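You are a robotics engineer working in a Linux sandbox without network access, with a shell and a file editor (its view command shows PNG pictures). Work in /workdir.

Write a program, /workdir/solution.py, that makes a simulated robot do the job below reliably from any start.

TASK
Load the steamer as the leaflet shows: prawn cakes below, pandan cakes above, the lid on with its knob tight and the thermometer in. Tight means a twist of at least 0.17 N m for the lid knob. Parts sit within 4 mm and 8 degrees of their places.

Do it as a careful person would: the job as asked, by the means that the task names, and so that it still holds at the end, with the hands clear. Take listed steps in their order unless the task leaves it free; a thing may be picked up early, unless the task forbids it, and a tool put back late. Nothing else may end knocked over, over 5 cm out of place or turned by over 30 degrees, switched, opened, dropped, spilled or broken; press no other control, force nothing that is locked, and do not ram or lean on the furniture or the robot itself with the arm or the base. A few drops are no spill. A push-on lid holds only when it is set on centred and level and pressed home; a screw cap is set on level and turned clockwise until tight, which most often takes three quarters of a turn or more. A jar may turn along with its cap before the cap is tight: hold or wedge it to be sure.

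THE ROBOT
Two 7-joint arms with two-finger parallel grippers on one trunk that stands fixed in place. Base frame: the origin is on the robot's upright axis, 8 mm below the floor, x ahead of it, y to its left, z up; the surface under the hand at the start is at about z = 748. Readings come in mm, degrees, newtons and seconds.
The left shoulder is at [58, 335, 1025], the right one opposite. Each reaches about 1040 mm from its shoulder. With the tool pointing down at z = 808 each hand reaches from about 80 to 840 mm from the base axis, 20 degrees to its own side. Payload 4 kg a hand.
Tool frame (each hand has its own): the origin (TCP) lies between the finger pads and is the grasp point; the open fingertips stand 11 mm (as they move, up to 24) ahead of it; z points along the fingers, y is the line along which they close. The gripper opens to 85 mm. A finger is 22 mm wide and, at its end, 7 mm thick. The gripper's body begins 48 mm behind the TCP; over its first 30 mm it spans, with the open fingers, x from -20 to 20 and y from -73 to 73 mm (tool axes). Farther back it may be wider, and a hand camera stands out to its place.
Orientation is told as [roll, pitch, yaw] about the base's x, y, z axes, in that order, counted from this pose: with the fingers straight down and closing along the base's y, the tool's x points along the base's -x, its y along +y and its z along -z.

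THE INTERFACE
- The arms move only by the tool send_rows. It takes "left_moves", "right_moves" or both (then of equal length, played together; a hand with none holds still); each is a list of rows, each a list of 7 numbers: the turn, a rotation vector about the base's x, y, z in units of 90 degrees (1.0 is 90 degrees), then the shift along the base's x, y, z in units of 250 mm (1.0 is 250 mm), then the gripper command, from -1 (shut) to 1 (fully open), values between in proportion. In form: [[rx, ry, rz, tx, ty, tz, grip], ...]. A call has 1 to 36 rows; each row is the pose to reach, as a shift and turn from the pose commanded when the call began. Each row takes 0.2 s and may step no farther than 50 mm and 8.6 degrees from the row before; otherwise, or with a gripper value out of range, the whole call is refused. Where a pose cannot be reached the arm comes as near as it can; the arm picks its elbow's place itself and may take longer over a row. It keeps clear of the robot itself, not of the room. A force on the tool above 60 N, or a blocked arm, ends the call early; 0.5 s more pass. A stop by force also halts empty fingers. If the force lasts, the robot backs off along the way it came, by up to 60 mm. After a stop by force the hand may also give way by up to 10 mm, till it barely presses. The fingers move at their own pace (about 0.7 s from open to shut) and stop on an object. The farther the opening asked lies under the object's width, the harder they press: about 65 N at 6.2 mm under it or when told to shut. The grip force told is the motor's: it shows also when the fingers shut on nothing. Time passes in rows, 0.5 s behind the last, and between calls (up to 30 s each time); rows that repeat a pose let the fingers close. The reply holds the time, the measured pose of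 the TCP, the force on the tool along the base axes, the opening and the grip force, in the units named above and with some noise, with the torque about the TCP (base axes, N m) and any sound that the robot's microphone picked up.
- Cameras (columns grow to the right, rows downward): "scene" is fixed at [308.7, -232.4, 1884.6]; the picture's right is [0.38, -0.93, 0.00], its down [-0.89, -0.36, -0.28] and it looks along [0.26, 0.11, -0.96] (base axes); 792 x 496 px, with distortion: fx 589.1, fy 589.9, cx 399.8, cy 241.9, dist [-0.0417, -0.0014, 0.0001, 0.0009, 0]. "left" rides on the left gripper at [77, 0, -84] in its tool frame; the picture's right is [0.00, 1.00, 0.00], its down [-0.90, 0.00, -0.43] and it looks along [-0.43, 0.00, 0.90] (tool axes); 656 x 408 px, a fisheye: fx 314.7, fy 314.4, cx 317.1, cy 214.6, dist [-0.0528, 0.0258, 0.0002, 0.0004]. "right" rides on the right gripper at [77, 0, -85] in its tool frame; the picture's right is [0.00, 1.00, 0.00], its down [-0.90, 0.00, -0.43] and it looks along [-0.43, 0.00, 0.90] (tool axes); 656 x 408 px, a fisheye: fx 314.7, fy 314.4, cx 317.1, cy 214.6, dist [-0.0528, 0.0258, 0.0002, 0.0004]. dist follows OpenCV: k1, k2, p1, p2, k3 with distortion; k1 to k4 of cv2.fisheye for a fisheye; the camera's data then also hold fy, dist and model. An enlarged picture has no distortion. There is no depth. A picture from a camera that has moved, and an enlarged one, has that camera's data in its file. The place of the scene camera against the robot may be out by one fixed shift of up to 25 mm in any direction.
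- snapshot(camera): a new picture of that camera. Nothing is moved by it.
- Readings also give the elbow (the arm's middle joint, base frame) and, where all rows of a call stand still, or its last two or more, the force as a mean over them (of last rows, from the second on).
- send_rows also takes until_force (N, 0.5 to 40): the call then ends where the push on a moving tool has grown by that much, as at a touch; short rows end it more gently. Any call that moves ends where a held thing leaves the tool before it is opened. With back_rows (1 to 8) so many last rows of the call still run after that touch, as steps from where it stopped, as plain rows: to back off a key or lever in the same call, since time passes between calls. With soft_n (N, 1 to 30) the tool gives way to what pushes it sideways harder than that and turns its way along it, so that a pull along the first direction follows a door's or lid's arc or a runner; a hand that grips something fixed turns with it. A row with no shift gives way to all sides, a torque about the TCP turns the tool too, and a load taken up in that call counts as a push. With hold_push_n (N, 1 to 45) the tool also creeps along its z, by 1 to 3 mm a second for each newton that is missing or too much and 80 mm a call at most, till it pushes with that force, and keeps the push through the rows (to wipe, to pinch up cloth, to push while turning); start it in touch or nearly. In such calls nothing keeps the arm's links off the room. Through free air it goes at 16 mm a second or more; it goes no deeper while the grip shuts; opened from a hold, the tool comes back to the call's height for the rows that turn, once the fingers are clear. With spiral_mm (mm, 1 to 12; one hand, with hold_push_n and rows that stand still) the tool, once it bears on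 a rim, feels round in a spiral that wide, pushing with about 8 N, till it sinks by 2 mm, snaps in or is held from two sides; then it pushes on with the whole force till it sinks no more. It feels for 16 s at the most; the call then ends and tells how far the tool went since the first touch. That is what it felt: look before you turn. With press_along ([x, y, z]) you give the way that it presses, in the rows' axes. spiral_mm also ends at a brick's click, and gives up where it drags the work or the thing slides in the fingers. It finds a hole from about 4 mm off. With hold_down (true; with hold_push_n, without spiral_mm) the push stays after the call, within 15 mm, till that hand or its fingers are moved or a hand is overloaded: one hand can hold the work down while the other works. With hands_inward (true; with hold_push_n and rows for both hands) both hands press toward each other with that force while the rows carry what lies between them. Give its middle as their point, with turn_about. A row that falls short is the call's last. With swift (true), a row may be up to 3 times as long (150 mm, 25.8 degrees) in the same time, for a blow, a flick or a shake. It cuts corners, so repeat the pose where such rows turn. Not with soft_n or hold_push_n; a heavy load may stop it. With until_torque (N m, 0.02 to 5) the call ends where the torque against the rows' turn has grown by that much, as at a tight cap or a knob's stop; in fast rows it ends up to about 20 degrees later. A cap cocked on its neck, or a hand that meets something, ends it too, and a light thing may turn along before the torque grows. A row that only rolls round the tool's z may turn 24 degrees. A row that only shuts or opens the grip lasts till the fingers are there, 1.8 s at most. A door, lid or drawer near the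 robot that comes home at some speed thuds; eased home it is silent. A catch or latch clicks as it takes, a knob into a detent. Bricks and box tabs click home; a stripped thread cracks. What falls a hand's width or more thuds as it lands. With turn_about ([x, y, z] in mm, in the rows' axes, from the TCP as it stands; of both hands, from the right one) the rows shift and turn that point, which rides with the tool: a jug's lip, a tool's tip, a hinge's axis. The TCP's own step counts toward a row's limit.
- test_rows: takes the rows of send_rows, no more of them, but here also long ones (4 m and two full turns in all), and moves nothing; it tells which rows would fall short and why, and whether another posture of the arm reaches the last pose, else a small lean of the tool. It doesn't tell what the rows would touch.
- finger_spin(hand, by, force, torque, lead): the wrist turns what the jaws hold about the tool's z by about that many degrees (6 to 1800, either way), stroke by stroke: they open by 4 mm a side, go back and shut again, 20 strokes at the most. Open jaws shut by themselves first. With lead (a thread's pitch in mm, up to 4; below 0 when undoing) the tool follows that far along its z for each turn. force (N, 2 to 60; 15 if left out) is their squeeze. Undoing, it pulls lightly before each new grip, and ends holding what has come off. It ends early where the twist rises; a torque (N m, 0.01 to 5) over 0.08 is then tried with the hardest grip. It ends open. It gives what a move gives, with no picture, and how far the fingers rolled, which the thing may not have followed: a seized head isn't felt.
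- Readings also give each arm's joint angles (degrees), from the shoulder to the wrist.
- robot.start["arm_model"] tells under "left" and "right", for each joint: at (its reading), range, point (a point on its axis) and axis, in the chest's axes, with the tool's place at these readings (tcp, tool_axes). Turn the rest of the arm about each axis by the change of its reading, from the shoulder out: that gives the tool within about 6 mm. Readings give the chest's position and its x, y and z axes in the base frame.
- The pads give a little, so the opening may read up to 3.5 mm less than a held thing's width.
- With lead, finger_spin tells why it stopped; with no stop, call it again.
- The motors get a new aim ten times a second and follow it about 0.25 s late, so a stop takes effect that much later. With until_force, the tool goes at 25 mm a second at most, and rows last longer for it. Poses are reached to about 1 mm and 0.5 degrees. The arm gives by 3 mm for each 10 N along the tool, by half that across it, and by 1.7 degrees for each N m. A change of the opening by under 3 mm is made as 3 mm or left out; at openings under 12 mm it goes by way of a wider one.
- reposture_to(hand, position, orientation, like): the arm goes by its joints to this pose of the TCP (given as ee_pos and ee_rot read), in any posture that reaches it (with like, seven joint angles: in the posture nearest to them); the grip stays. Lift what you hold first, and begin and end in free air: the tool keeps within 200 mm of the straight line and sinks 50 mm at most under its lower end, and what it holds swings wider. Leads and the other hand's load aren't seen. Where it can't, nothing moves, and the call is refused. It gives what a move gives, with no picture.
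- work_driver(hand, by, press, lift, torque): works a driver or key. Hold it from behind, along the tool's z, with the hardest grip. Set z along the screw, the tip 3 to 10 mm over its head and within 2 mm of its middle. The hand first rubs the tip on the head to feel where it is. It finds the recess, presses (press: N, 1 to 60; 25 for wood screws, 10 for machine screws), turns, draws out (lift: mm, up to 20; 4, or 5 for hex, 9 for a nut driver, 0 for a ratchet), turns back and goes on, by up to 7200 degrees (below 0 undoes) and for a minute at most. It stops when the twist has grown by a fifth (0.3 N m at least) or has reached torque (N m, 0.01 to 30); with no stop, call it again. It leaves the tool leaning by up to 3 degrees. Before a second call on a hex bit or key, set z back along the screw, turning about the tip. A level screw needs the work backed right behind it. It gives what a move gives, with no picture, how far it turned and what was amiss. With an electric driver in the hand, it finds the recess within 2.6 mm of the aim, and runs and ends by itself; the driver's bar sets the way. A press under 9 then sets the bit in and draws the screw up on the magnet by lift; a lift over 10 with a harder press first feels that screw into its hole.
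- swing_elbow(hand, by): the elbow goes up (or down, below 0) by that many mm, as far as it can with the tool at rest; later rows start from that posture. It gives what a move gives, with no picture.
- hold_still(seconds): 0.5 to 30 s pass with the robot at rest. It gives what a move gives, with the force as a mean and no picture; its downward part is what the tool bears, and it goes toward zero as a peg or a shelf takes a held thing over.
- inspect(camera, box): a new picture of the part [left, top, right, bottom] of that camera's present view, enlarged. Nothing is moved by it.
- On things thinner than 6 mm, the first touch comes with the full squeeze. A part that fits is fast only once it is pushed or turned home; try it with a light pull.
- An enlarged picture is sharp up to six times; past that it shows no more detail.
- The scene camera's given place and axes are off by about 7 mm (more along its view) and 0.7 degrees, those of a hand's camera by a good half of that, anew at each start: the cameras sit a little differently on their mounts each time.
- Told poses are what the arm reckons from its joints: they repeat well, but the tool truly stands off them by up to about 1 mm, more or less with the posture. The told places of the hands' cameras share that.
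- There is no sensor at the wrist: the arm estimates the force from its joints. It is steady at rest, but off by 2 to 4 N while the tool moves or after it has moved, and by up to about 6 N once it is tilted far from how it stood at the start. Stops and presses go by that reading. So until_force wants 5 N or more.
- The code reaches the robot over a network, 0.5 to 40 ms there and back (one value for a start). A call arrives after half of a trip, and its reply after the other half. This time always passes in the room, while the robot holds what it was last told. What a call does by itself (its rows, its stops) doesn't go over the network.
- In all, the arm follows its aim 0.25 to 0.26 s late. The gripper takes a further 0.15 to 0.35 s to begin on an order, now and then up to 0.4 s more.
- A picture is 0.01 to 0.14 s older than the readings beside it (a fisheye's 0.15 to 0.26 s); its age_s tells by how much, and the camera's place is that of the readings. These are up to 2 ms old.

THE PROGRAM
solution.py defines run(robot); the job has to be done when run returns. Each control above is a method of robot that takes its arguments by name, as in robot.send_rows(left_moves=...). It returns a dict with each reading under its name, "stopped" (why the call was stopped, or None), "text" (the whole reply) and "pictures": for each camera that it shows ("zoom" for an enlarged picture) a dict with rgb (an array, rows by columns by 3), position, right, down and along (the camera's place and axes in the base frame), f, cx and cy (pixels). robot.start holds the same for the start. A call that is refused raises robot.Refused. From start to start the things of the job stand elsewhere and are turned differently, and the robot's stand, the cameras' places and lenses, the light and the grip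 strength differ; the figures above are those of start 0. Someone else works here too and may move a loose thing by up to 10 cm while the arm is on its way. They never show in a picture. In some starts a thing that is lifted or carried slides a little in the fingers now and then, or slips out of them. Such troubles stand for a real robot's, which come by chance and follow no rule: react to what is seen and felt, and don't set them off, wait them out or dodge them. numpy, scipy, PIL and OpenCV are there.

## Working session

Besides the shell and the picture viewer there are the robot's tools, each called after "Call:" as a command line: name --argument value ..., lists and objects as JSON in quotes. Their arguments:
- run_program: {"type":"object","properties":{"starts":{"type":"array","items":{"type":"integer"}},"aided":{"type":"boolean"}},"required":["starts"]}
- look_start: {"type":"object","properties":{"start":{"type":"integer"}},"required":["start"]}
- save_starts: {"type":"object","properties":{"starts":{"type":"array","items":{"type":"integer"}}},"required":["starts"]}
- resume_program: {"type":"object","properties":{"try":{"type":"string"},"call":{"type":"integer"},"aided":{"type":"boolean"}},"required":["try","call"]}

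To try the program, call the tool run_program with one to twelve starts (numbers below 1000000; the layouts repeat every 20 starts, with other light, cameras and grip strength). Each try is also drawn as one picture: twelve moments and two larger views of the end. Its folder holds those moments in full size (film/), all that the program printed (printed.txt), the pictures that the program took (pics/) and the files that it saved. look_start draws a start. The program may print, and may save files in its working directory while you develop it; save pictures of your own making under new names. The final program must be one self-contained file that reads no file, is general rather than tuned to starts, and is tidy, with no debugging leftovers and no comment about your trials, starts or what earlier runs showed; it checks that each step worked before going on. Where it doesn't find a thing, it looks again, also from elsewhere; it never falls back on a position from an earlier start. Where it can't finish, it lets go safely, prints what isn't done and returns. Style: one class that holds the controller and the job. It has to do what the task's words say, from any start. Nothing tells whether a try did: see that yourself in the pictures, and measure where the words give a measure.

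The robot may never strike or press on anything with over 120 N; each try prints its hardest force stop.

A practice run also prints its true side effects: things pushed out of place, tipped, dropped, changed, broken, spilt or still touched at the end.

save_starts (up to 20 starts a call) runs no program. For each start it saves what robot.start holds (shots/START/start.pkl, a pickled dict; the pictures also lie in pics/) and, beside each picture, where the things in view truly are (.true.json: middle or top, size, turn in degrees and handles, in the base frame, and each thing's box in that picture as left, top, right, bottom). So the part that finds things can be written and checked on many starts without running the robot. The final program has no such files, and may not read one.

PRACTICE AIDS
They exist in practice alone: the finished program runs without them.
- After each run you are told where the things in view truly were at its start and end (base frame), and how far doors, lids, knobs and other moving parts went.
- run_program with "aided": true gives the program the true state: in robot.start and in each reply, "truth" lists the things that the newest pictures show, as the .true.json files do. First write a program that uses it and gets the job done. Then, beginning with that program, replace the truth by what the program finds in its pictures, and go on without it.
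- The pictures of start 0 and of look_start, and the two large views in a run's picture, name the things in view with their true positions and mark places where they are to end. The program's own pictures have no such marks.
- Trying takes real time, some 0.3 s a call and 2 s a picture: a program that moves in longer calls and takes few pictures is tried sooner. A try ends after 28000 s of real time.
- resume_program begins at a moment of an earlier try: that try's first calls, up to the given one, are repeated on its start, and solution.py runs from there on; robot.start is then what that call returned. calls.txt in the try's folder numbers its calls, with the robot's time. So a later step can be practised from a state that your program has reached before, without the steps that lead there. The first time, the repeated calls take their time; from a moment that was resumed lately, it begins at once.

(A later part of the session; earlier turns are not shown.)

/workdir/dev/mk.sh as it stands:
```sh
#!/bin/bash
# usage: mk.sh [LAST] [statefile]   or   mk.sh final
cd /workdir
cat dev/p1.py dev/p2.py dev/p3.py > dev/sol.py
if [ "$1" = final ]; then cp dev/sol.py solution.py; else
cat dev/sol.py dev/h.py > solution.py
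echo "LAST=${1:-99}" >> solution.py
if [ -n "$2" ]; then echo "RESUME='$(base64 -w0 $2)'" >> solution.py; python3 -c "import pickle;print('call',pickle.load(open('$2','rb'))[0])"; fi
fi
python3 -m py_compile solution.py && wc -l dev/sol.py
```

```bash
cd /workdir; cat dev/w1.py; awk '/STEP 9/,/STEP 11/' runs/076_start621/log.txt | cut -c1-215 | sed 's/ j \[[^]]*\]//' | head -110
```

```text
import sys,glob,pickle,collections,numpy as np
N=collections.Counter(); E=collections.defaultdict(list)
for D in sorted(sum((glob.glob('/workdir/runs/'+a+'*') for a in sys.argv[1:]),[])):
    st=0; seen={}; steps=set(); drop=False
    try: L=open(D+'/log.txt').readlines()
    except: continue
    for l in L:
        if ' STEP ' in l: st=int(l.split('STEP')[1].split()[0])
        if 'DROP' in l or 'slipped' in l: seen={}; drop=st
        if ' PIC ' not in l or st<5: continue
        p=pickle.load(open(D+'/p%03d.pkl'%int(l.split('PIC')[1].split()[0]),'rb')); T=p['truth']
        if not T: break
        pot=[t for t in T if t['name']=='steamer pot']
        if not pot: continue
        pot=np.array(pot[0]['centre']); ev=[]
        if st!=drop: steps.add(st)
        for t in T:
            d=t['centre']-pot
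            if 'cake' in t['name'] and np.hypot(*d[:2])<75 and d[2]<100:
                k=[k for k in seen if np.linalg.norm(np.array(k)-d)<20]
                if k:
                    o=seen.pop(k[0]); dy=(t['yaw']-o[0]+180)%360-180
                    if (abs(dy)>1.5 or abs(t['tilt']-o[1])>3) and st!=drop and (st!=6 or 'prawn' in t['name']): ev.append('%s%+d%s'%(t['name'][:2],dy,'!'*(t['tilt']>3)))
                seen[tuple(d)]=t['yaw'],t['tilt']
        if ev: E[st].append(D.split('/')[-1].replace('_start','_')+':'+l.split()[-1][:7]+':'+','.join(ev))
    N.update(steps)
for s in sorted(N): print(s,N[s],*E[s])
 981   637 #315 STEP 9 tighten
 982   639 #316 r travel<look_down [ 522.5  -74.4 1055.7] h-34 l25 e [-0.1  0.2  0.2] 0.3 F [ 1.9  2.5 -0.1] M0.07 o 84.8 0.0  
 983   639 #317 PIC 107 right look_at_large
 986   639 #317     fit fit_turned steamer lid [549.1 -93.1 878.9] yaw -0.0 tilt 0.5 score 0.70 ERR [ 1.1 -1.4 -0.1] yaw 93.0 ttilt 0
 986   639 #317     locate look_at_large steamer lid [549.  -92.9 878.6] yaw -92.4 tilt 0.0 score 0.83 ERR [ 1.  -0.9 -0.4] yaw 0.6 ttilt 0
 988   639 #317     fit fit_turned steamer lid [549.1 -93.1 878.9] yaw 0.0 tilt 0.4 score 0.70 ERR [ 1.1 -1.3 -0.1] yaw 93.0 ttilt 0
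 991   647 #318 r travel<park [ 519.9 -503.8  974.2] h-0 l0 e [-0.1 -0.6  0. ] 0.3 F [ 1.6  0.3 -1.2] M0.15 o 84.8 0.0  
 994   652 #319 l travel<tighten [548.5 -92.5 973. ] h-141 l0 e [-0.4  0.4 -0.6] 0.2 F [ 0.3 -0.3  0. ] M0.04 o 48.0 0.0  
 995   653 #320 l round_knob<knob_offset [548.7 -92.5 973.2] h-141 l0 e [-0.2  0.4 -0.4] 0.1 F [ 0.5 -0.6  0.2] M0.05 o 48.0 0.1   GIVE [ 0.  -0.2] 1.5 S0
 996   653 #321 PIC 108 left knob_offset
 996   653 #321     fit knob_offset lid knob [546.7 -94.1 922.7] yaw 0.0 tilt 0.0 score 0.81 ERR [-1.3 -2.1 -0.3] yaw 0.0 ttilt 0
 999   658 #323 l round_knob<knob_offset [549.3 -92.6 973.3] h59 l0 e [ 0.4  0.3 -0.3] 0.2 F [0.7 0.6 0.3] M-0.09 o 48.0 0.0   GIVE [ 0.  -0.1] 1.4 S0
1000   658 #324 PIC 109 left knob_offset
1000   658 #324     fit knob_offset lid knob [548.9 -91.1 922.7] yaw 0.0 tilt 0.0 score 0.91 ERR [ 0.9  0.9 -0.3] yaw 0.0 ttilt 0
1003   663 #325 r travel<hold_lid [ 546.1 -159.9  947.5] h-92 l55 e [-0.1  0.1  0. ] 0.2 F [2.  0.2 0.7] M0.47 o 24.0 0.0  
1005   665 #326 r move<hold_lid [ 546.3 -160.   926. ] h-92 l55 e [0.1 0.  0.5] 0.2 F [2.2 1.1 1. ] M0.62 o 24.0 0.4  
1028   670 #327 r move<set_opening [ 546.1 -159.9  926. ] h-92 l55 e [-0.1  0.1  0.5] 0.1 F [1.4 0.8 2.8] M0.56 o 18.4 0.2  
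1032   672 #328 r move<set_opening [ 546.6 -160.1  926.2] h-92 l55 e [ 0.4 -0.1  0.7] 0.1 F [ 1.8 -0.1  2.4] M0.61 o 16.0 18.6  
1036   672 #329 r move<hold_lid [ 546.7 -160.3  928.3] h-92 l55 e [ 0.5 -0.3 -0.7] 0.2 F [ 2.8  0.2 -1. ] M0.35 o 16.0 18.4  
1040   673 #330 r move<set_opening [ 546.7 -160.2  928.6] h-92 l55 e [ 0.5 -0.2 -0.4] 0.2 F [ 1.9 -0.1 -0.6] M0.39 o 16.0 63.9  
1043   674 #331 r move<hold_lid [ 547.6 -159.5  928.7] h-92 l55 e [ 0.1  0.3 -0.3] 0.3 F [ 2.3  0.4 -0.4] M0.57 o 16.0 63.9  
1047   676 #332 l round_knob<tighten [548.8 -91.9 955.2] h59 l0 e [-0.3  0.5 -0.4] 0.2 F [-0.4  0.1  0.2] M0.07 o 48.0 0.2   GIVE [-0.1  0.4] 2.5 S0
1051   677 #333 l move<set_opening [548.3 -91.7 955.7] h59 l0 e [-0.8  0.7  0.1] 0.2 F [-2.3  0.8  0.2] M-0.01 o 33.9 19.2  
1067   681 #335 l round_knob<stroke [548.8 -93.4 956.3] h-141 l0 e [-0.3 -1.   1.2] 0.5 F [-3.4 -0.7  1.5] M0.00 o 33.9 18.6   GIVE [ 1.5 -0.2] 5.8 S0
1071   682 #336 l move<set_opening [549.1 -92.  955.2] h-141 l0 e [0.  0.4 0.1] 0.3 F [0.7 0.2 0.1] M-0.02 o 44.0 0.1  
1083   686 #338 l round_knob<tighten [549.2 -92.4 954.5] h59 l0 e [ 0.1  0.  -0.5] 0.2 F [-0.6 -0.1  0.2] M-0.06 o 44.0 0.1   GIVE [0.2 0.2] 2.4 S200
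1086   688 #339 l move<set_opening [548.8 -92.2 954.7] h59 l0 e [-0.3  0.2 -0.3] 0.3 F [-2.7  0.6  0.7] M-0.08 o 34.7 25.7  
1099   692 #341 l round_knob<stroke [549.  -93.4 954.6] h-141 l0 e [-0.1 -1.   0.1] 0.5 F [-3.7 -1.7  0.3] M0.00 o 34.7 25.3   GIVE [ 1.2 -0.2] 6.4 S200
1103   693 #342 l move<set_opening [549.5 -92.3 953.9] h-141 l0 e [ 0.4  0.1 -0.6] 0.1 F [-0.2 -0.6  0.2] M0.04 o 44.0 0.2  
1117   697 #344 l round_knob<tighten [549.2 -92.4 954.6] h59 l0 e [0.1 0.  0.1] 0.3 F [-0.1 -0.1 -0.7] M-0.15 o 44.0 0.2   GIVE [ 0.2 -0.3] 3.0 S400
1121   698 #345 l move<set_opening [549.  -92.  954.7] h59 l0 e [-0.1  0.4  0.2] 0.1 F [-1.9  0.8  0.4] M-0.16 o 34.4 20.9  
1134   703 #347 l round_knob<stroke [548.7 -93.7 954.3] h-141 l0 e [-0.4 -1.3  0.3] 0.4 F [-4.6 -0.9  2. ] M-0.08 o 34.4 20.4   GIVE [ 1.5 -0.1] 6.3 S400
1141   705 #348 l move<set_opening [548.2 -94.1 954.5] h-141 l0 e [-0.9 -1.7  0.5] 1.0 F [0.  0.  0.5] M-0.03 o 44.0 0.0  
1154   709 #350 l round_knob<tighten [549.  -92.5 953.7] h59 l0 e [-0.1 -0.1 -0.2] 0.1 F [ 0.3  0.  -0.9] M0.04 o 44.0 0.1   GIVE [0.2 0.1] 2.8 S600
1158   710 #351 l move<set_opening [548.6 -92.4 953.8] h59 l0 e [-0.5  0.  -0.1] 0.2 F [-0.9 -0.1  0.7] M0.05 o 34.7 26.2  
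1174   714 #353 l round_knob<stroke [549.2 -93.3 953.7] h-141 l0 e [ 0.1 -0.9  0.3] 0.5 F [-2.9 -0.5  0.7] M-0.01 o 34.7 24.7   GIVE [1.1 0.2] 6.2 S600
1178   715 #354 l move<set_opening [549.7 -91.7 952.6] h-141 l0 e [ 0.6  0.7 -0.8] 0.3 F [-0.4 -1.2  0. ] M0.07 o 44.0 0.1  
1192   720 #356 l round_knob<tighten [549.1 -92.5 952.8] h59 l0 e [ 0.  -0.1 -0.6] 0.1 F [ 0.1 -0.2  0.8] M0.06 o 44.0 0.1   GIVE [0.  0.1] 2.5 S800
1195   721 #357 l move<set_opening [548.9 -92.5 953.3] h59 l0 e [-0.2 -0.1 -0.1] 0.1 F [0.1 1.1 0.9] M0.02 o 34.7 23.2  
1209   725 #359 l round_knob<stroke [549.2 -93.3 952.9] h-141 l0 e [ 0.1 -0.9  0. ] 0.3 F [-1.8 -2.   0.5] M-0.09 o 34.7 23.3   GIVE [0.6 0.2] 4.3 S800
1212   726 #360 l move<set_opening [549.3 -92.3 953. ] h-141 l0 e [0.2 0.1 0.1] 0.2 F [0.2 0.  0.3] M-0.09 o 44.5 0.0  
1224   730 #362 l round_knob<tighten [549.1 -92.5 952.6] h59 l0 e [ 0.  -0.1 -0.2] 0.2 F [-0.4  0.1 -0.4] M0.02 o 44.5 0.0   GIVE [0.3 0.1] 1.2 S1000
1228   732 #363 l move<set_opening [548.9 -92.  952.1] h59 l0 e [-0.2  0.4 -0.7] 0.2 F [-0.7  0.3  0.6] M0.03 o 34.4 25.1  
1241   736 #365 l round_knob<stroke [548.9 -92.6 951.8] h-141 l0 e [-0.2 -0.2 -0.5] 0.5 F [-1.2 -3.4 -0.6] M0.02 o 34.4 24.6   GIVE [0.6 0.7] 4.2 S1000
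1244   737 #366 l move<set_opening [549.4 -92.4 952. ] h-141 l0 e [ 0.3  0.  -0.3] 0.3 F [-0.5 -0.1  0.7] M-0.05 o 44.5 0.0  
1257   741 #368 l round_knob<tighten [548.9 -91.6 951.8] h59 l0 e [-0.2  0.8 -0.5] 0.1 F [-1.4  0.1 -0.8] M-0.08 o 44.5 0.0   GIVE [-0.1  0.2] 2.6 S1200
1260   742 #369 l move<set_opening [548.9 -91.8 952. ] h59 l0 e [-0.2  0.6 -0.3] 0.1 F [-1.1  0.1 -0.6] M0.00 o 33.9 24.1  
1278   746 #371 l round_knob<stroke [549.1 -92.8 951.7] h-141 l0 e [ 0.  -0.4 -0.1] 0.7 F [-1.4 -2.8 -0.4] M-0.02 o 33.9 23.2   GIVE [0.7 0.8] 3.9 S1200
1281   748 #372 l move<set_opening [549.5 -92.4 951.5] h-141 l0 e [ 0.4  0.  -0.3] 0.3 F [ 0.8 -0.1  0. ] M-0.11 o 44.0 0.1  
1295   752 #374 l round_knob<tighten [549.1 -92.9 951.4] h59 l0 e [ 0.  -0.5 -0.3] 0.2 F [-0.7 -1.6  1.1] M0.02 o 44.0 0.2   GIVE [0.2 0.2] 2.5 S1400
1298   753 #375 l move<set_opening [549.1 -92.9 951.4] h59 l0 e [ 0.  -0.5 -0.3] 0.1 F [-0.5 -1.1  1.1] M0.01 o 34.7 25.4  
1301   754 #376 l move<set_opening [549.1 -92.9 951.4] h59 l0 e [ 0.  -0.5 -0.3] 0.1 F [-0.8 -1.2  1.1] M0.03 o 34.7 62.1  
1305   755 #377 r move<set_opening [ 547.8 -159.7  928.7] h-92 l55 e [ 0.3  0.1 -0.3] 0.3 F [ 2.4 -0.3 -0.5] M0.43 o 18.9 0.0  
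1308   756 #378 l round_knob<turn_by_feel [549.3 -92.5 950.6] h55 l0 e [ 0.2 -0.5 -0.6] 0.3 F [-1.4 -0.6  0.4] M-0.02 o 34.7 61.8   GIVE [0.2 0.2] 2.4 S1400
1311   757 #379 l round_knob<turn_by_feel [549.1 -91.9 950. ] h51 l0 e [ 0.2  0.1 -1.2] 0.3 F [-0.5 -0.8  0.5] M0.03 o 34.7 62.2   GIVE [0.2 0.1] 2.2 S1404
1314   758 #380 l round_knob<turn_by_feel [549.2 -91.8 950.2] h47 l0 e [ 0.3  0.5 -1. ] 0.1 F [ 1.6 -1.   0.9] M-0.03 o 34.7 61.6   GIVE [0.2 0.1] 2.2 S1408
1317   759 #381 l round_knob<turn_by_feel [549.  -92.1 950.4] h43 l0 e [ 0.2  0.7 -0.8] 0.2 F [ 0.6 -0.2  1.8] M-0.02 o 34.7 61.4   GIVE [0.2 0.2] 2.1 S1412
1320   760 #382 l round_knob<turn_by_feel [548.9 -93.1 950.4] h39 l0 e [ 0.1 -0.1 -0.8] 0.2 F [0.8 1.9 1.3] M-0.07 o 34.7 62.0   GIVE [0.  0.2] 1.8 S1416
1323   761 #383 l round_knob<turn_by_feel [549.4 -92.3 949.8] h35 l0 e [ 0.5  0.2 -1.3] 0.4 F [ 0.9 -0.4 -0.3] M0.03 o 34.7 61.9   GIVE [0.1 0.1] 1.8 S1420
1326   762 #384 l round_knob<turn_by_feel [549.2 -92.3 950.2] h31 l0 e [ 0.5  0.3 -0.9] 0.4 F [1.2 0.3 0.1] M0.07 o 34.7 62.6   GIVE [-0.2  0. ] 0.2 S1424
1327   762 #385 l round_knob<turn_by_feel [548.9 -92.2 950.1] h27 l0 e [ 0.3  0.5 -1. ] 0.3 F [ 1.2 -0.8 -1.5] M0.05 o 34.7 62.2   GIVE [-0.2  0.3] 0.0 S1428
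1328   763 #386 l round_knob<turn_by_feel [549.2 -92.9 950.6] h24 l0 e [ 0.5 -0.1 -0.5] 0.4 F [ 2.2 -0.7  1.3] M0.08 o 34.7 61.8   GIVE [-0.2  0.2] -0.2 S1432
1330   764 #387 l round_knob<turn_by_feel [549.3 -92.6 950.5] h20 l0 e [ 0.7 -0.1 -0.6] 0.2 F [ 2.5 -0.3  0.5] M0.01 o 34.7 61.9   GIVE [-0.4  0.1] -0.5 S1435
1332   765 #388 l round_knob<turn_by_feel [549.4 -92.2 950.4] h16 l0 e [ 1.   0.2 -0.7] 0.2 F [ 3.3 -1.1  0.4] M0.05 o 34.7 61.9   GIVE [-0.3  0.2] -0.4 S1439
1335   766 #389 l round_knob<turn_by_feel [549.9 -92.3 950.4] h13 l0 e [ 1.7  0.2 -0.7] 0.7 F [ 3.7 -0.5  0.5] M0.16 o 34.7 62.0   GIVE [-1.7  0.6] -2.2 S1443
1338   767 #390 l round_knob<turn_by_feel [550.1 -91.8 950.7] h11 l0 e [ 2.5  0.8 -0.4] 0.9 F [ 5.3 -1.9  0.2] M0.32 o 34.7 62.6   GIVE [-2.8  1.5] -4.9 S1446
1341   768 #391 l round_knob<turn_by_feel [549.6 -91.8 950.9] h15 l0 e [ 0.5  0.6 -0.2] 0.4 F [ 2.4 -0.1 -0.2] M0.11 o 34.7 61.9   GIVE [-0.1  0.5] 0.4 S1448
1343   769 #392 r move<set_opening [ 547.8 -159.6  929. ] h-92 l55 e [0.3 0.2 0. ] 0.4 F [ 2.7  0.2 -0.2] M0.57 o 36.0 0.0  
1346   771 #393 l round_knob<tighten [549.3 -92.2 951.8] h19 l0 e [0.2 0.2 0.2] 0.2 F [-0.5  1.1  1.3] M-0.05 o 34.7 62.0   GIVE [0.3 0.2] 2.6 S1444
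1348   772 #394 l move<tighten [549.1 -92.5 949.6] h19 l0 e [ 0.  -0.1  0. ] 0.1 F [-0.7  0.2  0.4] M0.01 o 34.7 62.0  
1350   773 #395 l move<set_opening [549.1 -92.5 949.6] h19 l0 e [ 0.  -0.1  0. ] 0.1 F [-0.7  0.4  0.2] M0.01 o 44.0 0.0  
1351   774 #396 l move<tighten [548.7 -92.2 969.2] h19 l0 e [-0.4  0.2 -0.4] 0.2 F [ 0.1  0.6 -0.4] M-0.20 o 44.0 0.1  
1351   775 #397 r move<tighten [ 547.2 -159.7  948.6] h-92 l55 e [-0.3  0.1 -0.4] 0.4 F [ 2.3  0.4 -0.3] M0.44 o 36.0 0.0  
1351   775 #397 STEP 10 straighten_lid
1353   779 #398 l unwind<park [ 519.6  219.9 1109. ] h0 l0 e [-0.4 -0.1 -1. ] 0.3 F [ 0.7 -0.8 -0.2] M-0.01 o 44.0 0.0  
1356   784 #400 l travel<park [520.4 316.4 973.4] h0 l0 e [ 0.4 -0.4 -0.8] 0.0 F [-0.1  0.3 -0.2] M0.07 o 44.0 0.0  
1359   789 #401 r unwind<make_ready [ 519.6 -219.8 1110.1] h0 l0 e [-0.4  0.2  0.1] 0.4 F [ 1.4  1.  -0.1] M0.04 o 36.0 0.1  
1362   794 #403 r travel<look_down [ 522.3  -74.7 1055.5] h-34 l25 e [0.  0.4 0. ] 0.3 F [ 2.   1.8 -0.6] M-0.01 o 85.1 0.1  
1363   794 #404 PIC 110 right look_at_large
1364   794 #404     fit fit_turned steamer lid [549.9 -92.6 879.1] yaw -0.0 tilt 0.5 score 0.71 ERR [ 0.9 -0.8  0.1] yaw 90.0 ttilt 0
1364   794 #404     locate look_at_large steamer lid [549.8 -92.5 878.7] yaw -89.6 tilt 0.5 score 0.84 ERR [ 0.9 -0.7 -0.3] yaw 0.4 ttilt 0
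1366   794 #404     fit fit_turned steamer lid [549.9 -92.6 879. ] yaw 0.4 tilt 0.5 score 0.71 ERR [ 0.9 -0.8  0. ] yaw 90.4 ttilt 0
1366   794 #404 STEP 11 insert_gauge
```

```bash
cd /workdir; dev/mk.sh final; tail -5 solution.py; grep -n "open(\|pickle\|truth" solution.py; cp solution.py dev/final_v10.py
```

```text
1596 dev/sol.py
        print("Not done: " + ", ".join(label for label, _, _ in job) if job else "The steamer is loaded.")


def run(robot):
    SteamerLoader(robot).run()
```

Call:
run_program --starts '[522,523,524,525,526,527,528,529,530,531,532,533]'

```text
start 522: the program ran to its end; ended at 810 s after 426 calls; force stops 0; side effects: none; picture: runs/077_start522/film.png
truly, at the start (base frame, mm): steamer pot middle [514.0, -71.0, 770.0], turned -88.0 degrees; steamer tier middle [611.0, 151.0, 755.0], turned -92.0 degrees; prawn rice cake middle [368.0, 314.0, 745.0], turned -99.0 degrees; prawn rice cake middle [459.0, 124.0, 745.0], turned 18.0 degrees; prawn rice cake middle [356.0, 230.0, 745.0], turned -112.0 degrees; prawn rice cake middle [473.0, 367.0, 745.0], turned 57.0 degrees; prawn rice cake middle [569.0, 360.0, 745.0], turned 87.0 degrees; steamer tier middle [644.0, -328.0, 755.0], turned -88.0 degrees; pandan rice cake middle [369.0, 74.0, 745.0], turned 21.0 degrees; pandan rice cake middle [453.0, 222.0, 745.0], turned -45.0 degrees; pandan rice cake middle [347.0, 391.0, 745.0], turned -62.0 degrees; pandan rice cake middle [432.0, -267.0, 745.0], turned 175.0 degrees; pandan rice cake middle [343.0, -233.0, 745.0], turned -25.0 degrees; steamer lid middle [455.0, -437.0, 758.0], turned -88.0 degrees; thermometer middle [654.0, -451.0, 753.0], turned 44.0 degrees; lid knob middle [580.0, -576.0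, 744.0], turned 25.0 degrees
truly, at the end (base frame, mm): steamer pot middle [514.0, -71.0, 770.0], turned -88.0 degrees; steamer tier middle [514.0, -71.0, 823.0], turned -88.0 degrees; prawn rice cake middle [460.0, -73.0, 820.0], turned 107.0 degrees; steamer tier middle [515.0, -70.0, 861.0], turned -89.0 degrees; pandan rice cake middle [498.0, -21.0, 858.0], turned 23.0 degrees; pandan rice cake middle [500.0, -122.0, 858.0], turned -140.0 degrees; pandan rice cake middle [462.0, -72.0, 858.0], turned 35.0 degrees; pandan rice cake middle [557.0, -38.0, 858.0], turned -160.0 degrees; pandan rice cake middle [558.0, -100.0, 858.0], turned -131.0 degrees; steamer lid middle [514.0, -71.0, 902.0], turned -90.0 degrees; thermometer middle [514.0, -127.0, 902.0], turned 123.0 degrees; lid knob middle [514.0, -71.0, 928.0], turned 157.0 degrees; thermometer rest middle [628.0, -507.0, 749.0], turned -88.0 degrees; slotted steel die middle [441.0, -764.0, 742.0], turned -88.0 degrees; brass die middle [439.0, -854.0, 742.0], turned -88.0 degrees; wooden cradle middle [569.0, -860.0, 740.0], turned -88.0 degrees
The steamer is loaded.

start 523: the program ran to its end; ended at 1043 s after 524 calls; force stops 0; side effects: none; picture: runs/077_start523/film.png
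truly, at the start (base frame, mm): steamer pot middle [469.0, -3.0, 775.0], turned -87.0 degrees; steamer tier middle [538.0, 226.0, 760.0], turned -90.0 degrees; prawn rice cake middle [514.0, 403.0, 750.0], turned 6.0 degrees; prawn rice cake middle [380.0, 198.0, 750.0], turned 169.0 degrees; prawn rice cake middle [376.0, 477.0, 750.0], turned -29.0 degrees; prawn rice cake middle [341.0, 374.0, 750.0], turned 132.0 degrees; prawn rice cake middle [589.0, 377.0, 750.0], turned 4.0 degrees; steamer tier middle [538.0, -240.0, 760.0], turned -92.0 degrees; pandan rice cake middle [432.0, 383.0, 750.0], turned 56.0 degrees; pandan rice cake middle [291.0, 151.0, 750.0], turned 0.0 degrees; pandan rice cake middle [357.0, 279.0, 750.0], turned -161.0 degrees; pandan rice cake middle [336.0, -176.0, 750.0], turned 165.0 degrees; pandan rice cake middle [389.0, -251.0, 750.0], turned 0.0 degrees; steamer lid middle [380.0, -391.0, 763.0], turned -92.0 degrees; thermometer middle [417.0, -573.0, 747.0], turned 125.0 degrees; lid knob middle [713.0, -335.0, 749.0], turned -74.0 degrees
truly, at the end (base frame, mm): steamer pot middle [469.0, -3.0, 775.0], turned -87.0 degrees; steamer tier middle [469.0, -2.0, 828.0], turned -87.0 degrees; prawn rice cake middle [513.0, -31.0, 825.0], turned -29.0 degrees; steamer tier middle [470.0, -2.0, 866.0], turned -88.0 degrees; pandan rice cake middle [514.0, -31.0, 863.0], turned 9.0 degrees; pandan rice cake middle [417.0, -3.0, 863.0], turned 24.0 degrees; pandan rice cake middle [452.0, 49.0, 863.0], turned 142.0 degrees; pandan rice cake middle [511.0, 32.0, 863.0], turned 180.0 degrees; pandan rice cake middle [455.0, -52.0, 863.0], turned 15.0 degrees; steamer lid middle [469.0, -3.0, 907.0], turned -88.0 degrees; thermometer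 middle [472.0, -60.0, 907.0], turned 105.0 degrees; lid knob middle [469.0, -3.0, 933.0], turned -39.0 degrees; thermometer rest middle [541.0, -455.0, 754.0], turned -92.0 degrees; slotted steel die middle [336.0, -697.0, 747.0], turned -92.0 degrees
Setback: the pandan cake 10 slipped out of the left hand
Setback: the knob is not where it was
The steamer is loaded.

start 524: the program ran to its end; ended at 945 s after 473 calls; force stops 0; side effects: none; picture: runs/077_start524/film.png
truly, at the start (base frame, mm): steamer pot middle [565.0, -29.0, 774.0], turned -85.0 degrees; steamer tier middle [619.0, 203.0, 759.0], turned -89.0 degrees; prawn rice cake middle [545.0, 348.0, 749.0], turned 143.0 degrees; prawn rice cake middle [389.0, 277.0, 749.0], turned 83.0 degrees; prawn rice cake middle [431.0, 384.0, 749.0], turned 76.0 degrees; prawn rice cake middle [462.0, 304.0, 749.0], turned -83.0 degrees; prawn rice cake middle [662.0, 376.0, 749.0], turned 111.0 degrees; steamer tier middle [626.0, -254.0, 759.0], turned -87.0 degrees; pandan rice cake middle [392.0, 143.0, 749.0], turned -56.0 degrees; pandan rice cake middle [379.0, 11.0, 749.0], turned 103.0 degrees; pandan rice cake middle [460.0, 223.0, 749.0], turned -88.0 degrees; pandan rice cake middle [384.0, -138.0, 749.0], turned 106.0 degrees; pandan rice cake middle [405.0, -233.0, 749.0], turned -103.0 degrees; steamer lid middle [485.0, -501.0, 762.0], turned 176.0 degrees; thermometer middle [484.0, -240.0, 753.0], turned -21.0 degrees; lid knob middle [643.0, -395.0, 748.0], turned -69.0 degrees
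truly, at the end (base frame, mm): steamer pot middle [565.0, -29.0, 774.0], turned -85.0 degrees; steamer tier middle [565.0, -30.0, 827.0], turned -85.0 degrees; prawn rice cake middle [513.0, -34.0, 825.0], turned 141.0 degrees; steamer tier middle [566.0, -29.0, 865.0], turned -85.0 degrees; pandan rice cake middle [513.0, -33.0, 863.0], turned -15.0 degrees; pandan rice cake middle [605.0, 7.0, 863.0], turned 132.0 degrees; pandan rice cake middle [546.0, 20.0, 863.0], turned -143.0 degrees; pandan rice cake middle [553.0, -80.0, 863.0], turned 171.0 degrees; pandan rice cake middle [610.0, -55.0, 863.0], turned -146.0 degrees; steamer lid middle [565.0, -29.0, 906.0], turned -87.0 degrees; thermometer middle [567.0, -86.0, 906.0], turned 64.0 degrees; lid knob middle [565.0, -29.0, 932.0], turned 24.0 degrees; thermometer rest middle [644.0, -465.0, 758.0], turned -89.0 degrees; slotted steel die middle [455.0, -719.0, 746.0], turned -89.0 degrees; brass die middle [452.0, -809.0, 746.0], turned -89.0 degrees; wooden cradle middle [582.0, -816.0, 745.0], turned -89.0 degrees
Setback: the prawn cake 8 slipped out of the left hand
Setback: the prawn cake 12 slipped out of the left hand
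The steamer is loaded.

start 525: the program ran to its end; ended at 831 s after 443 calls; force stops 0; side effects: none; picture: runs/077_start525/film.png
truly, at the start (base frame, mm): steamer pot middle [575.0, 46.0, 775.0], turned -88.0 degrees; steamer tier middle [714.0, 267.0, 760.0], turned -86.0 degrees; prawn rice cake middle [410.0, 471.0, 750.0], turned -32.0 degrees; prawn rice cake middle [514.0, 414.0, 750.0], turned -75.0 degrees; prawn rice cake middle [616.0, 522.0, 750.0], turned 107.0 degrees; prawn rice cake middle [551.0, 326.0, 750.0], turned -121.0 degrees; prawn rice cake middle [588.0, 427.0, 750.0], turned -98.0 degrees; steamer tier middle [697.0, -199.0, 760.0], turned -83.0 degrees; pandan rice cake middle [543.0, 209.0, 750.0], turned 38.0 degrees; pandan rice cake middle [525.0, 512.0, 750.0], turned -62.0 degrees; pandan rice cake middle [448.0, 314.0, 750.0], turned 26.0 degrees; pandan rice cake middle [395.0, -107.0, 750.0], turned -111.0 degrees; pandan rice cake middle [517.0, -121.0, 750.0], turned -130.0 degrees; steamer lid middle [520.0, -346.0, 763.0], turned -86.0 degrees; thermometer middle [456.0, -205.0, 747.0], turned -94.0 degrees; lid knob middle [894.0, -292.0, 748.0], turned 56.0 degrees
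truly, at the end (base frame, mm): steamer pot middle [575.0, 46.0, 775.0], turned -88.0 degrees; steamer tier middle [575.0, 45.0, 828.0], turned -88.0 degrees; prawn rice cake middle [558.0, 95.0, 825.0], turned 166.0 degrees; steamer tier middle [575.0, 46.0, 866.0], turned -88.0 degrees; pandan rice cake middle [620.0, 16.0, 863.0], turned 29.0 degrees; pandan rice cake middle [558.0, 96.0, 863.0], turned -83.0 degrees; pandan rice cake middle [617.0, 78.0, 863.0], turned 65.0 degrees; pandan rice cake middle [560.0, -5.0, 863.0], turned -61.0 degrees; pandan rice cake middle [523.0, 45.0, 863.0], turned -152.0 degrees; steamer lid middle [576.0, 45.0, 907.0], turned -88.0 degrees; thermometer middle [578.0, -11.0, 907.0], turned 75.0 degrees; lid knob middle [576.0, 45.0, 932.0], turned 80.0 degrees; thermometer rest middle [690.0, -391.0, 754.0], turned -88.0 degrees; slotted steel die middle [503.0, -647.0, 747.0], turned -88.0 degrees; brass die middle [501.0, -737.0, 747.0], turned -88.0 degrees
Setback: the prawn cake 5 is not where it was
The steamer is loaded.

start 526: the program ran to its end; ended at 773 s after 416 calls; force stops 0; side effects: none; picture: runs/077_start526/film.png
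truly, at the start (base frame, mm): steamer pot middle [515.0, 9.0, 783.0], turned -90.0 degrees; steamer tier middle [621.0, 226.0, 768.0], turned -88.0 degrees; prawn rice cake middle [374.0, 446.0, 758.0], turned -43.0 degrees; prawn rice cake middle [383.0, 305.0, 758.0], turned 136.0 degrees; prawn rice cake middle [464.0, 408.0, 758.0], turned -153.0 degrees; prawn rice cake middle [479.0, 329.0, 758.0], turned -1.0 degrees; prawn rice cake middle [586.0, 380.0, 758.0], turned 133.0 degrees; steamer tier middle [561.0, -233.0, 768.0], turned -90.0 degrees; pandan rice cake middle [570.0, 466.0, 758.0], turned 149.0 degrees; pandan rice cake middle [359.0, 170.0, 758.0], turned -104.0 degrees; pandan rice cake middle [467.0, 198.0, 758.0], turned -17.0 degrees; pandan rice cake middle [692.0, 55.0, 758.0], turned 103.0 degrees; pandan rice cake middle [391.0, -259.0, 758.0], turned 69.0 degrees; steamer lid middle [436.0, -511.0, 771.0], turned -167.0 degrees; thermometer middle [688.0, -432.0, 756.0], turned 9.0 degrees; lid knob middle [392.0, -187.0, 757.0], turned 75.0 degrees
truly, at the end (base frame, mm): steamer pot middle [515.0, 9.0, 783.0], turned -90.0 degrees; steamer tier middle [516.0, 10.0, 836.0], turned -90.0 degrees; prawn rice cake middle [500.0, 60.0, 833.0], turned 61.0 degrees; steamer tier middle [517.0, 9.0, 874.0], turned -91.0 degrees; pandan rice cake middle [502.0, 60.0, 871.0], turned 136.0 degrees; pandan rice cake middle [463.0, 10.0, 871.0], turned -93.0 degrees; pandan rice cake middle [559.0, -23.0, 871.0], turned -29.0 degrees; pandan rice cake middle [560.0, 41.0, 871.0], turned 79.0 degrees; pandan rice cake middle [499.0, -40.0, 871.0], turned 105.0 degrees; steamer lid middle [517.0, 9.0, 915.0], turned -91.0 degrees; thermometer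 middle [517.0, -48.0, 915.0], turned 56.0 degrees; lid knob middle [517.0, 9.0, 941.0], turned 122.0 degrees; thermometer rest middle [612.0, -431.0, 762.0], turned -90.0 degrees; slotted steel die middle [416.0, -680.0, 755.0], turned -90.0 degrees; wooden cradle middle [540.0, -781.0, 753.0], turned -90.0 degrees; brass die middle [410.0, -770.0, 755.0], turned -90.0 degrees
The steamer is loaded.

start 527: the program ran to its end; ended at 830 s after 443 calls; force stops 0; side effects: none; picture: runs/077_start527/film.png
truly, at the start (base frame, mm): steamer pot middle [551.0, -3.0, 782.0], turned -94.0 degrees; steamer tier middle [703.0, 249.0, 767.0], turned -104.0 degrees; prawn rice cake middle [451.0, 357.0, 757.0], turned -83.0 degrees; prawn rice cake middle [464.0, 465.0, 757.0], turned 136.0 degrees; prawn rice cake middle [548.0, 363.0, 757.0], turned -103.0 degrees; prawn rice cake middle [561.0, 436.0, 757.0], turned -107.0 degrees; prawn rice cake middle [768.0, 409.0, 757.0], turned 23.0 degrees; steamer tier middle [666.0, -235.0, 767.0], turned -96.0 degrees; pandan rice cake middle [440.0, 251.0, 757.0], turned -170.0 degrees; pandan rice cake middle [486.0, 146.0, 757.0], turned 63.0 degrees; pandan rice cake middle [520.0, 274.0, 757.0], turned 101.0 degrees; pandan rice cake middle [471.0, -148.0, 757.0], turned -152.0 degrees; pandan rice cake middle [495.0, -251.0, 757.0], turned -178.0 degrees; steamer lid middle [472.0, -402.0, 770.0], turned -97.0 degrees; thermometer middle [657.0, -398.0, 761.0], turned -143.0 degrees; lid knob middle [808.0, -356.0, 756.0], turned 64.0 degrees
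truly, at the end (base frame, mm): steamer pot middle [551.0, -3.0, 782.0], turned -94.0 degrees; steamer tier middle [550.0, -3.0, 835.0], turned -166.0 degrees; prawn rice cake middle [592.0, -37.0, 832.0], turned -167.0 degrees; steamer tier middle [553.0, -2.0, 873.0], turned -94.0 degrees; pandan rice cake middle [540.0, 50.0, 870.0], turned 126.0 degrees; pandan rice cake middle [594.0, -36.0, 870.0], turned 37.0 degrees; pandan rice cake middle [500.0, 2.0, 870.0], turned 108.0 degrees; pandan rice cake middle [598.0, 26.0, 870.0], turned -133.0 degrees; pandan rice cake middle [534.0, -52.0, 870.0], turned 154.0 degrees; steamer lid middle [553.0, -1.0, 914.0], turned -95.0 degrees; thermometer middle [548.0, -56.0, 914.0], turned 63.0 degrees; lid knob middle [553.0, -1.0, 940.0], turned 123.0 degrees; thermometer rest middle [650.0, -453.0, 761.0], turned -94.0 degrees; slotted steel die middle [440.0, -690.0, 754.0], turned -94.0 degrees; brass die middle [429.0, -780.0, 754.0], turned -94.0 degrees
Setback: the fingers met something at the thermometer
The steamer is loaded.

start 528: the program ran to its end; ended at 873 s after 446 calls; force stops 0; side effects: none; picture: runs/077_start528/film.png
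truly, at the start (base frame, mm): steamer pot middle [526.0, -107.0, 778.0], turned -92.0 degrees; steamer tier middle [650.0, 151.0, 763.0], turned -107.0 degrees; prawn rice cake middle [409.0, 288.0, 753.0], turned -92.0 degrees; prawn rice cake middle [389.0, 50.0, 753.0], turned 114.0 degrees; prawn rice cake middle [469.0, 217.0, 753.0], turned -80.0 degrees; prawn rice cake middle [551.0, 364.0, 753.0], turned 41.0 degrees; prawn rice cake middle [385.0, 219.0, 753.0], turned 22.0 degrees; steamer tier middle [605.0, -335.0, 763.0], turned -92.0 degrees; pandan rice cake middle [470.0, 58.0, 753.0], turned -103.0 degrees; pandan rice cake middle [398.0, 360.0, 753.0], turned 63.0 degrees; pandan rice cake middle [485.0, 128.0, 753.0], turned -104.0 degrees; pandan rice cake middle [346.0, -148.0, 753.0], turned 22.0 degrees; pandan rice cake middle [461.0, -279.0, 753.0], turned -27.0 degrees; steamer lid middle [455.0, -579.0, 766.0], turned -103.0 degrees; thermometer middle [636.0, -502.0, 756.0], turned 139.0 degrees; lid knob middle [372.0, -373.0, 752.0], turned -36.0 degrees
truly, at the end (base frame, mm): steamer pot middle [526.0, -107.0, 778.0], turned -92.0 degrees; steamer tier middle [526.0, -107.0, 831.0], turned -164.0 degrees; prawn rice cake middle [508.0, -157.0, 828.0], turned -178.0 degrees; steamer tier middle [526.0, -107.0, 869.0], turned -93.0 degrees; pandan rice cake middle [513.0, -56.0, 866.0], turned -154.0 degrees; pandan rice cake middle [507.0, -156.0, 866.0], turned 180.0 degrees; pandan rice cake middle [474.0, -104.0, 866.0], turned -83.0 degrees; pandan rice cake middle [568.0, -140.0, 866.0], turned 67.0 degrees; pandan rice cake middle [571.0, -78.0, 866.0], turned -6.0 degrees; steamer lid middle [526.0, -106.0, 910.0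], turned -95.0 degrees; thermometer middle [521.0, -161.0, 910.0], turned 50.0 degrees; lid knob middle [526.0, -106.0, 936.0], turned -2.0 degrees; thermometer rest middle [604.0, -550.0, 757.0], turned -87.0 degrees; slotted steel die middle [404.0, -793.0, 750.0], turned -92.0 degrees; wooden cradle middle [525.0, -898.0, 748.0], turned -92.0 degrees; brass die middle [395.0, -883.0, 750.0], turned -92.0 degrees
Setback: the prawn cake 4 slipped out of the left hand
Setback: the fingers did not close on the pandan cake 3
The steamer is loaded.

start 529: the program ran to its end; ended at 762 s after 408 calls; force stops 0; side effects: none; picture: runs/077_start529/film.png
truly, at the start (base frame, mm): steamer pot middle [606.0, -67.0, 777.0], turned -85.0 degrees; steamer tier middle [644.0, 190.0, 762.0], turned -85.0 degrees; prawn rice cake middle [456.0, 391.0, 752.0], turned -133.0 degrees; prawn rice cake middle [433.0, 246.0, 752.0], turned -37.0 degrees; prawn rice cake middle [384.0, 350.0, 752.0], turned -178.0 degrees; prawn rice cake middle [628.0, 433.0, 752.0], turned 94.0 degrees; prawn rice cake middle [536.0, 321.0, 752.0], turned 90.0 degrees; steamer tier middle [692.0, -309.0, 762.0], turned -86.0 degrees; pandan rice cake middle [447.0, 170.0, 752.0], turned -75.0 degrees; pandan rice cake middle [442.0, 93.0, 752.0], turned 105.0 degrees; pandan rice cake middle [645.0, 353.0, 752.0], turned 107.0 degrees; pandan rice cake middle [451.0, -305.0, 752.0], turned 89.0 degrees; pandan rice cake middle [547.0, -276.0, 752.0], turned -176.0 degrees; steamer lid middle [520.0, -466.0, 765.0], turned -84.0 degrees; thermometer middle [860.0, -388.0, 755.0], turned -25.0 degrees; lid knob middle [779.0, -549.0, 751.0], turned 17.0 degrees
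truly, at the end (base frame, mm): steamer pot middle [606.0, -67.0, 777.0], turned -85.0 degrees; steamer tier middle [606.0, -67.0, 830.0], turned -85.0 degrees; steamer tier middle [606.0, -68.0, 868.0], turned -86.0 degrees; pandan rice cake middle [553.0, -72.0, 865.0], turned -47.0 degrees; pandan rice cake middle [586.0, -19.0, 865.0], turned 73.0 degrees; pandan rice cake middle [651.0, -96.0, 865.0], turned 39.0 degrees; pandan rice cake middle [593.0, -118.0, 865.0], turned 165.0 degrees; pandan rice cake middle [647.0, -33.0, 865.0], turned -148.0 degrees; steamer lid middle [605.0, -67.0, 909.0], turned -89.0 degrees; thermometer middle [606.0, -122.0, 909.0], turned 78.0 degrees; lid knob middle [605.0, -67.0, 935.0], turned 50.0 degrees; thermometer rest middle [704.0, -485.0, 756.0], turned -86.0 degrees; slotted steel die middle [527.0, -749.0, 749.0], turned -86.0 degrees; brass die middle [529.0, -839.0, 749.0], turned -86.0 degrees
The steamer is loaded.

start 530: the program ran to its end; ended at 824 s after 430 calls; force stops 0; side effects: none; picture: runs/077_start530/film.png
truly, at the start (base frame, mm): steamer pot middle [433.0, 2.0, 768.0], turned 96.0 degrees; steamer tier middle [581.0, 265.0, 753.0], turned -86.0 degrees; prawn rice cake middle [389.0, 381.0, 743.0], turned -162.0 degrees; prawn rice cake middle [326.0, 296.0, 743.0], turned -107.0 degrees; prawn rice cake middle [379.0, 149.0, 743.0], turned -82.0 degrees; prawn rice cake middle [436.0, 313.0, 743.0], turned -79.0 degrees; prawn rice cake middle [316.0, 447.0, 743.0], turned -1.0 degrees; steamer tier middle [592.0, -206.0, 753.0], turned -80.0 degrees; pandan rice cake middle [476.0, 461.0, 743.0], turned 110.0 degrees; pandan rice cake middle [324.0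, 215.0, 743.0], turned 73.0 degrees; pandan rice cake middle [409.0, 223.0, 743.0], turned -84.0 degrees; pandan rice cake middle [366.0, -152.0, 743.0], turned 156.0 degrees; pandan rice cake middle [431.0, -258.0, 743.0], turned -33.0 degrees; steamer lid middle [463.0, -508.0, 756.0], turned 180.0 degrees; thermometer middle [770.0, -340.0, 747.0], turned -43.0 degrees; lid knob middle [715.0, -496.0, 742.0], turned -126.0 degrees
truly, at the end (base frame, mm): steamer pot middle [433.0, 2.0, 768.0], turned 96.0 degrees; steamer tier middle [433.0, 1.0, 821.0], turned -84.0 degrees; prawn rice cake middle [411.0, 49.0, 818.0], turned -121.0 degrees; steamer tier middle [432.0, 1.0, 859.0], turned -84.0 degrees; pandan rice cake middle [378.0, -5.0, 856.0], turned 175.0 degrees; pandan rice cake middle [478.0, -26.0, 856.0], turned 68.0 degrees; pandan rice cake middle [411.0, 49.0, 856.0], turned -66.0 degrees; pandan rice cake middle [421.0, -50.0, 856.0], turned -78.0 degrees; pandan rice cake middle [471.0, 37.0, 856.0], turned -2.0 degrees; steamer lid middle [432.0, 1.0, 900.0], turned -86.0 degrees; thermometer middle [436.0, -55.0, 900.0], turned 45.0 degrees; lid knob middle [432.0, 1.0, 926.0], turned -77.0 degrees; thermometer rest middle [623.0, -428.0, 747.0], turned -85.0 degrees; slotted steel die middle [452.0, -696.0, 740.0], turned -85.0 degrees; wooden cradle middle [586.0, -783.0, 738.0], turned -85.0 degrees; brass die middle [456.0, -786.0, 740.0], turned -85.0 degrees
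The steamer is loaded.

start 531: the program ran to its end; ended at 827 s after 441 calls; force stops 0; side effects: none; picture: runs/077_start531/film.png
truly, at the start (base frame, mm): steamer pot middle [498.0, 5.0, 780.0], turned -92.0 degrees; steamer tier middle [597.0, 260.0, 765.0], turned -93.0 degrees; prawn rice cake middle [446.0, 255.0, 755.0], turned -145.0 degrees; prawn rice cake middle [676.0, 423.0, 755.0], turned -2.0 degrees; prawn rice cake middle [424.0, 452.0, 755.0], turned -135.0 degrees; prawn rice cake middle [346.0, 196.0, 755.0], turned -95.0 degrees; prawn rice cake middle [328.0, 471.0, 755.0], turned -32.0 degrees; steamer tier middle [591.0, -220.0, 765.0], turned -85.0 degrees; pandan rice cake middle [400.0, 360.0, 755.0], turned 51.0 degrees; pandan rice cake middle [423.0, 166.0, 755.0], turned 124.0 degrees; pandan rice cake middle [542.0, 456.0, 755.0], turned -12.0 degrees; pandan rice cake middle [352.0, -154.0, 755.0], turned -96.0 degrees; pandan rice cake middle [410.0, -282.0, 755.0], turned -165.0 degrees; steamer lid middle [409.0, -453.0, 768.0], turned 10.0 degrees; thermometer middle [782.0, -326.0, 758.0], turned -20.0 degrees; lid knob middle [566.0, -490.0, 753.0], turned -61.0 degrees
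truly, at the end (base frame, mm): steamer pot middle [498.0, 5.0, 780.0], turned -92.0 degrees; steamer tier middle [499.0, 4.0, 833.0], turned -92.0 degrees; prawn rice cake middle [483.0, 56.0, 830.0], turned -34.0 degrees; steamer tier middle [501.0, 3.0, 871.0], turned -92.0 degrees; pandan rice cake middle [448.0, 6.0, 868.0], turned 49.0 degrees; pandan rice cake middle [542.0, -29.0, 868.0], turned 98.0 degrees; pandan rice cake middle [486.0, 55.0, 868.0], turned -26.0 degrees; pandan rice cake middle [546.0, 33.0, 868.0], turned -98.0 degrees; pandan rice cake middle [483.0, -47.0, 868.0], turned -108.0 degrees; steamer lid middle [500.0, 3.0, 912.0], turned -94.0 degrees; thermometer middle [496.0, -52.0, 912.0], turned 105.0 degrees; lid knob middle [500.0, 3.0, 937.0], turned 66.0 degrees; thermometer rest middle [587.0, -425.0, 759.0], turned -90.0 degrees; slotted steel die middle [391.0, -674.0, 752.0], turned -90.0 degrees; wooden cradle middle [515.0, -775.0, 750.0], turned -90.0 degrees; brass die middle [385.0, -764.0, 752.0], turned -90.0 degrees
The steamer is loaded.

start 532: the program ran to its end; ended at 871 s after 441 calls; force stops 0; side effects: none; picture: runs/077_start532/film.png
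truly, at the start (base frame, mm): steamer pot middle [584.0, -51.0, 774.0], turned -93.0 degrees; steamer tier middle [703.0, 163.0, 759.0], turned -7.0 degrees; prawn rice cake middle [454.0, 101.0, 749.0], turned -65.0 degrees; prawn rice cake middle [442.0, 418.0, 749.0], turned 172.0 degrees; prawn rice cake middle [536.0, 400.0, 749.0], turned 146.0 degrees; prawn rice cake middle [715.0, 331.0, 749.0], turned -140.0 degrees; prawn rice cake middle [466.0, 312.0, 749.0], turned 158.0 degrees; steamer tier middle [689.0, -273.0, 759.0], turned -90.0 degrees; pandan rice cake middle [555.0, 276.0, 749.0], turned -9.0 degrees; pandan rice cake middle [390.0, -32.0, 749.0], turned -121.0 degrees; pandan rice cake middle [538.0, 188.0, 749.0], turned -84.0 degrees; pandan rice cake middle [476.0, -198.0, 749.0], turned 105.0 degrees; pandan rice cake middle [510.0, -282.0, 749.0], turned 53.0 degrees; steamer lid middle [488.0, -477.0, 762.0], turned -92.0 degrees; thermometer middle [810.0, -484.0, 752.0], turned -131.0 degrees; lid knob middle [634.0, -410.0, 748.0], turned -153.0 degrees
truly, at the end (base frame, mm): steamer pot middle [584.0, -51.0, 774.0], turned -93.0 degrees; steamer tier middle [584.0, -52.0, 827.0], turned -21.0 degrees; prawn rice cake middle [629.0, -23.0, 824.0], turned 146.0 degrees; prawn rice cake middle [532.0, -50.0, 824.0], turned -143.0 degrees; steamer tier middle [584.0, -52.0, 865.0], turned -21.0 degrees; pandan rice cake middle [531.0, -49.0, 862.0], turned 0.0 degrees; pandan rice cake middle [570.0, -1.0, 862.0], turned -134.0 degrees; pandan rice cake middle [626.0, -84.0, 862.0], turned 102.0 degrees; pandan rice cake middle [565.0, -102.0, 862.0], turned 169.0 degrees; steamer lid middle [583.0, -51.0, 906.0], turned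 -95.0 degrees; thermometer middle [578.0, -106.0, 906.0], turned 57.0 degrees; lid knob middle [583.0, -51.0, 932.0], turned -83.0 degrees; thermometer rest middle [653.0, -511.0, 753.0], turned -92.0 degrees; slotted steel die middle [448.0, -753.0, 746.0], turned -92.0 degrees
Setback: the pandan cake 6 is not where it was
The steamer is loaded.

start 533: the program ran to its end; ended at 810 s after 428 calls; force stops 0; side effects: none; picture: runs/077_start533/film.png
truly, at the start (base frame, mm): steamer pot middle [540.0, 27.0, 782.0], turned -94.0 degrees; steamer tier middle [573.0, 263.0, 767.0], turned -84.0 degrees; prawn rice cake middle [596.0, 505.0, 757.0], turned 6.0 degrees; prawn rice cake middle [596.0, 415.0, 757.0], turned 60.0 degrees; prawn rice cake middle [449.0, 498.0, 757.0], turned -19.0 degrees; prawn rice cake middle [355.0, 463.0, 757.0], turned -120.0 degrees; prawn rice cake middle [462.0, 420.0, 757.0], turned -157.0 degrees; steamer tier middle [616.0, -196.0, 767.0], turned -86.0 degrees; pandan rice cake middle [359.0, 263.0, 757.0], turned -74.0 degrees; pandan rice cake middle [355.0, 183.0, 757.0], turned 87.0 degrees; pandan rice cake middle [373.0, 361.0, 757.0], turned -77.0 degrees; pandan rice cake middle [449.0, -135.0, 757.0], turned -93.0 degrees; pandan rice cake middle [469.0, -212.0, 757.0], turned -106.0 degrees; steamer lid middle [492.0, -401.0, 770.0], turned -77.0 degrees; thermometer middle [846.0, -388.0, 761.0], turned -85.0 degrees; lid knob middle [675.0, -326.0, 756.0], turned -27.0 degrees
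truly, at the end (base frame, mm): steamer pot middle [540.0, 27.0, 782.0], turned -94.0 degrees; steamer tier middle [539.0, 28.0, 835.0], turned -94.0 degrees; prawn rice cake middle [580.0, -6.0, 832.0], turned -172.0 degrees; steamer tier middle [540.0, 27.0, 873.0], turned -22.0 degrees; pandan rice cake middle [526.0, 78.0, 870.0], turned -149.0 degrees; pandan rice cake middle [580.0, -7.0, 870.0], turned 71.0 degrees; pandan rice cake middle [584.0, 55.0, 870.0], turned -46.0 degrees; pandan rice cake middle [519.0, -22.0, 870.0], turned -25.0 degrees; pandan rice cake middle [487.0, 32.0, 870.0], turned -146.0 degrees; steamer lid middle [539.0, 27.0, 914.0], turned -95.0 degrees; thermometer middle [534.0, -28.0, 914.0], turned 99.0 degrees; lid knob middle [539.0, 27.0, 940.0], turned 91.0 degrees; thermometer rest middle [643.0, -410.0, 766.0], turned -86.0 degrees; slotted steel die middle [467.0, -673.0, 754.0], turned -86.0 degrees; brass die middle [469.0, -764.0, 754.0], turned -86.0 degrees
The steamer is loaded.
```

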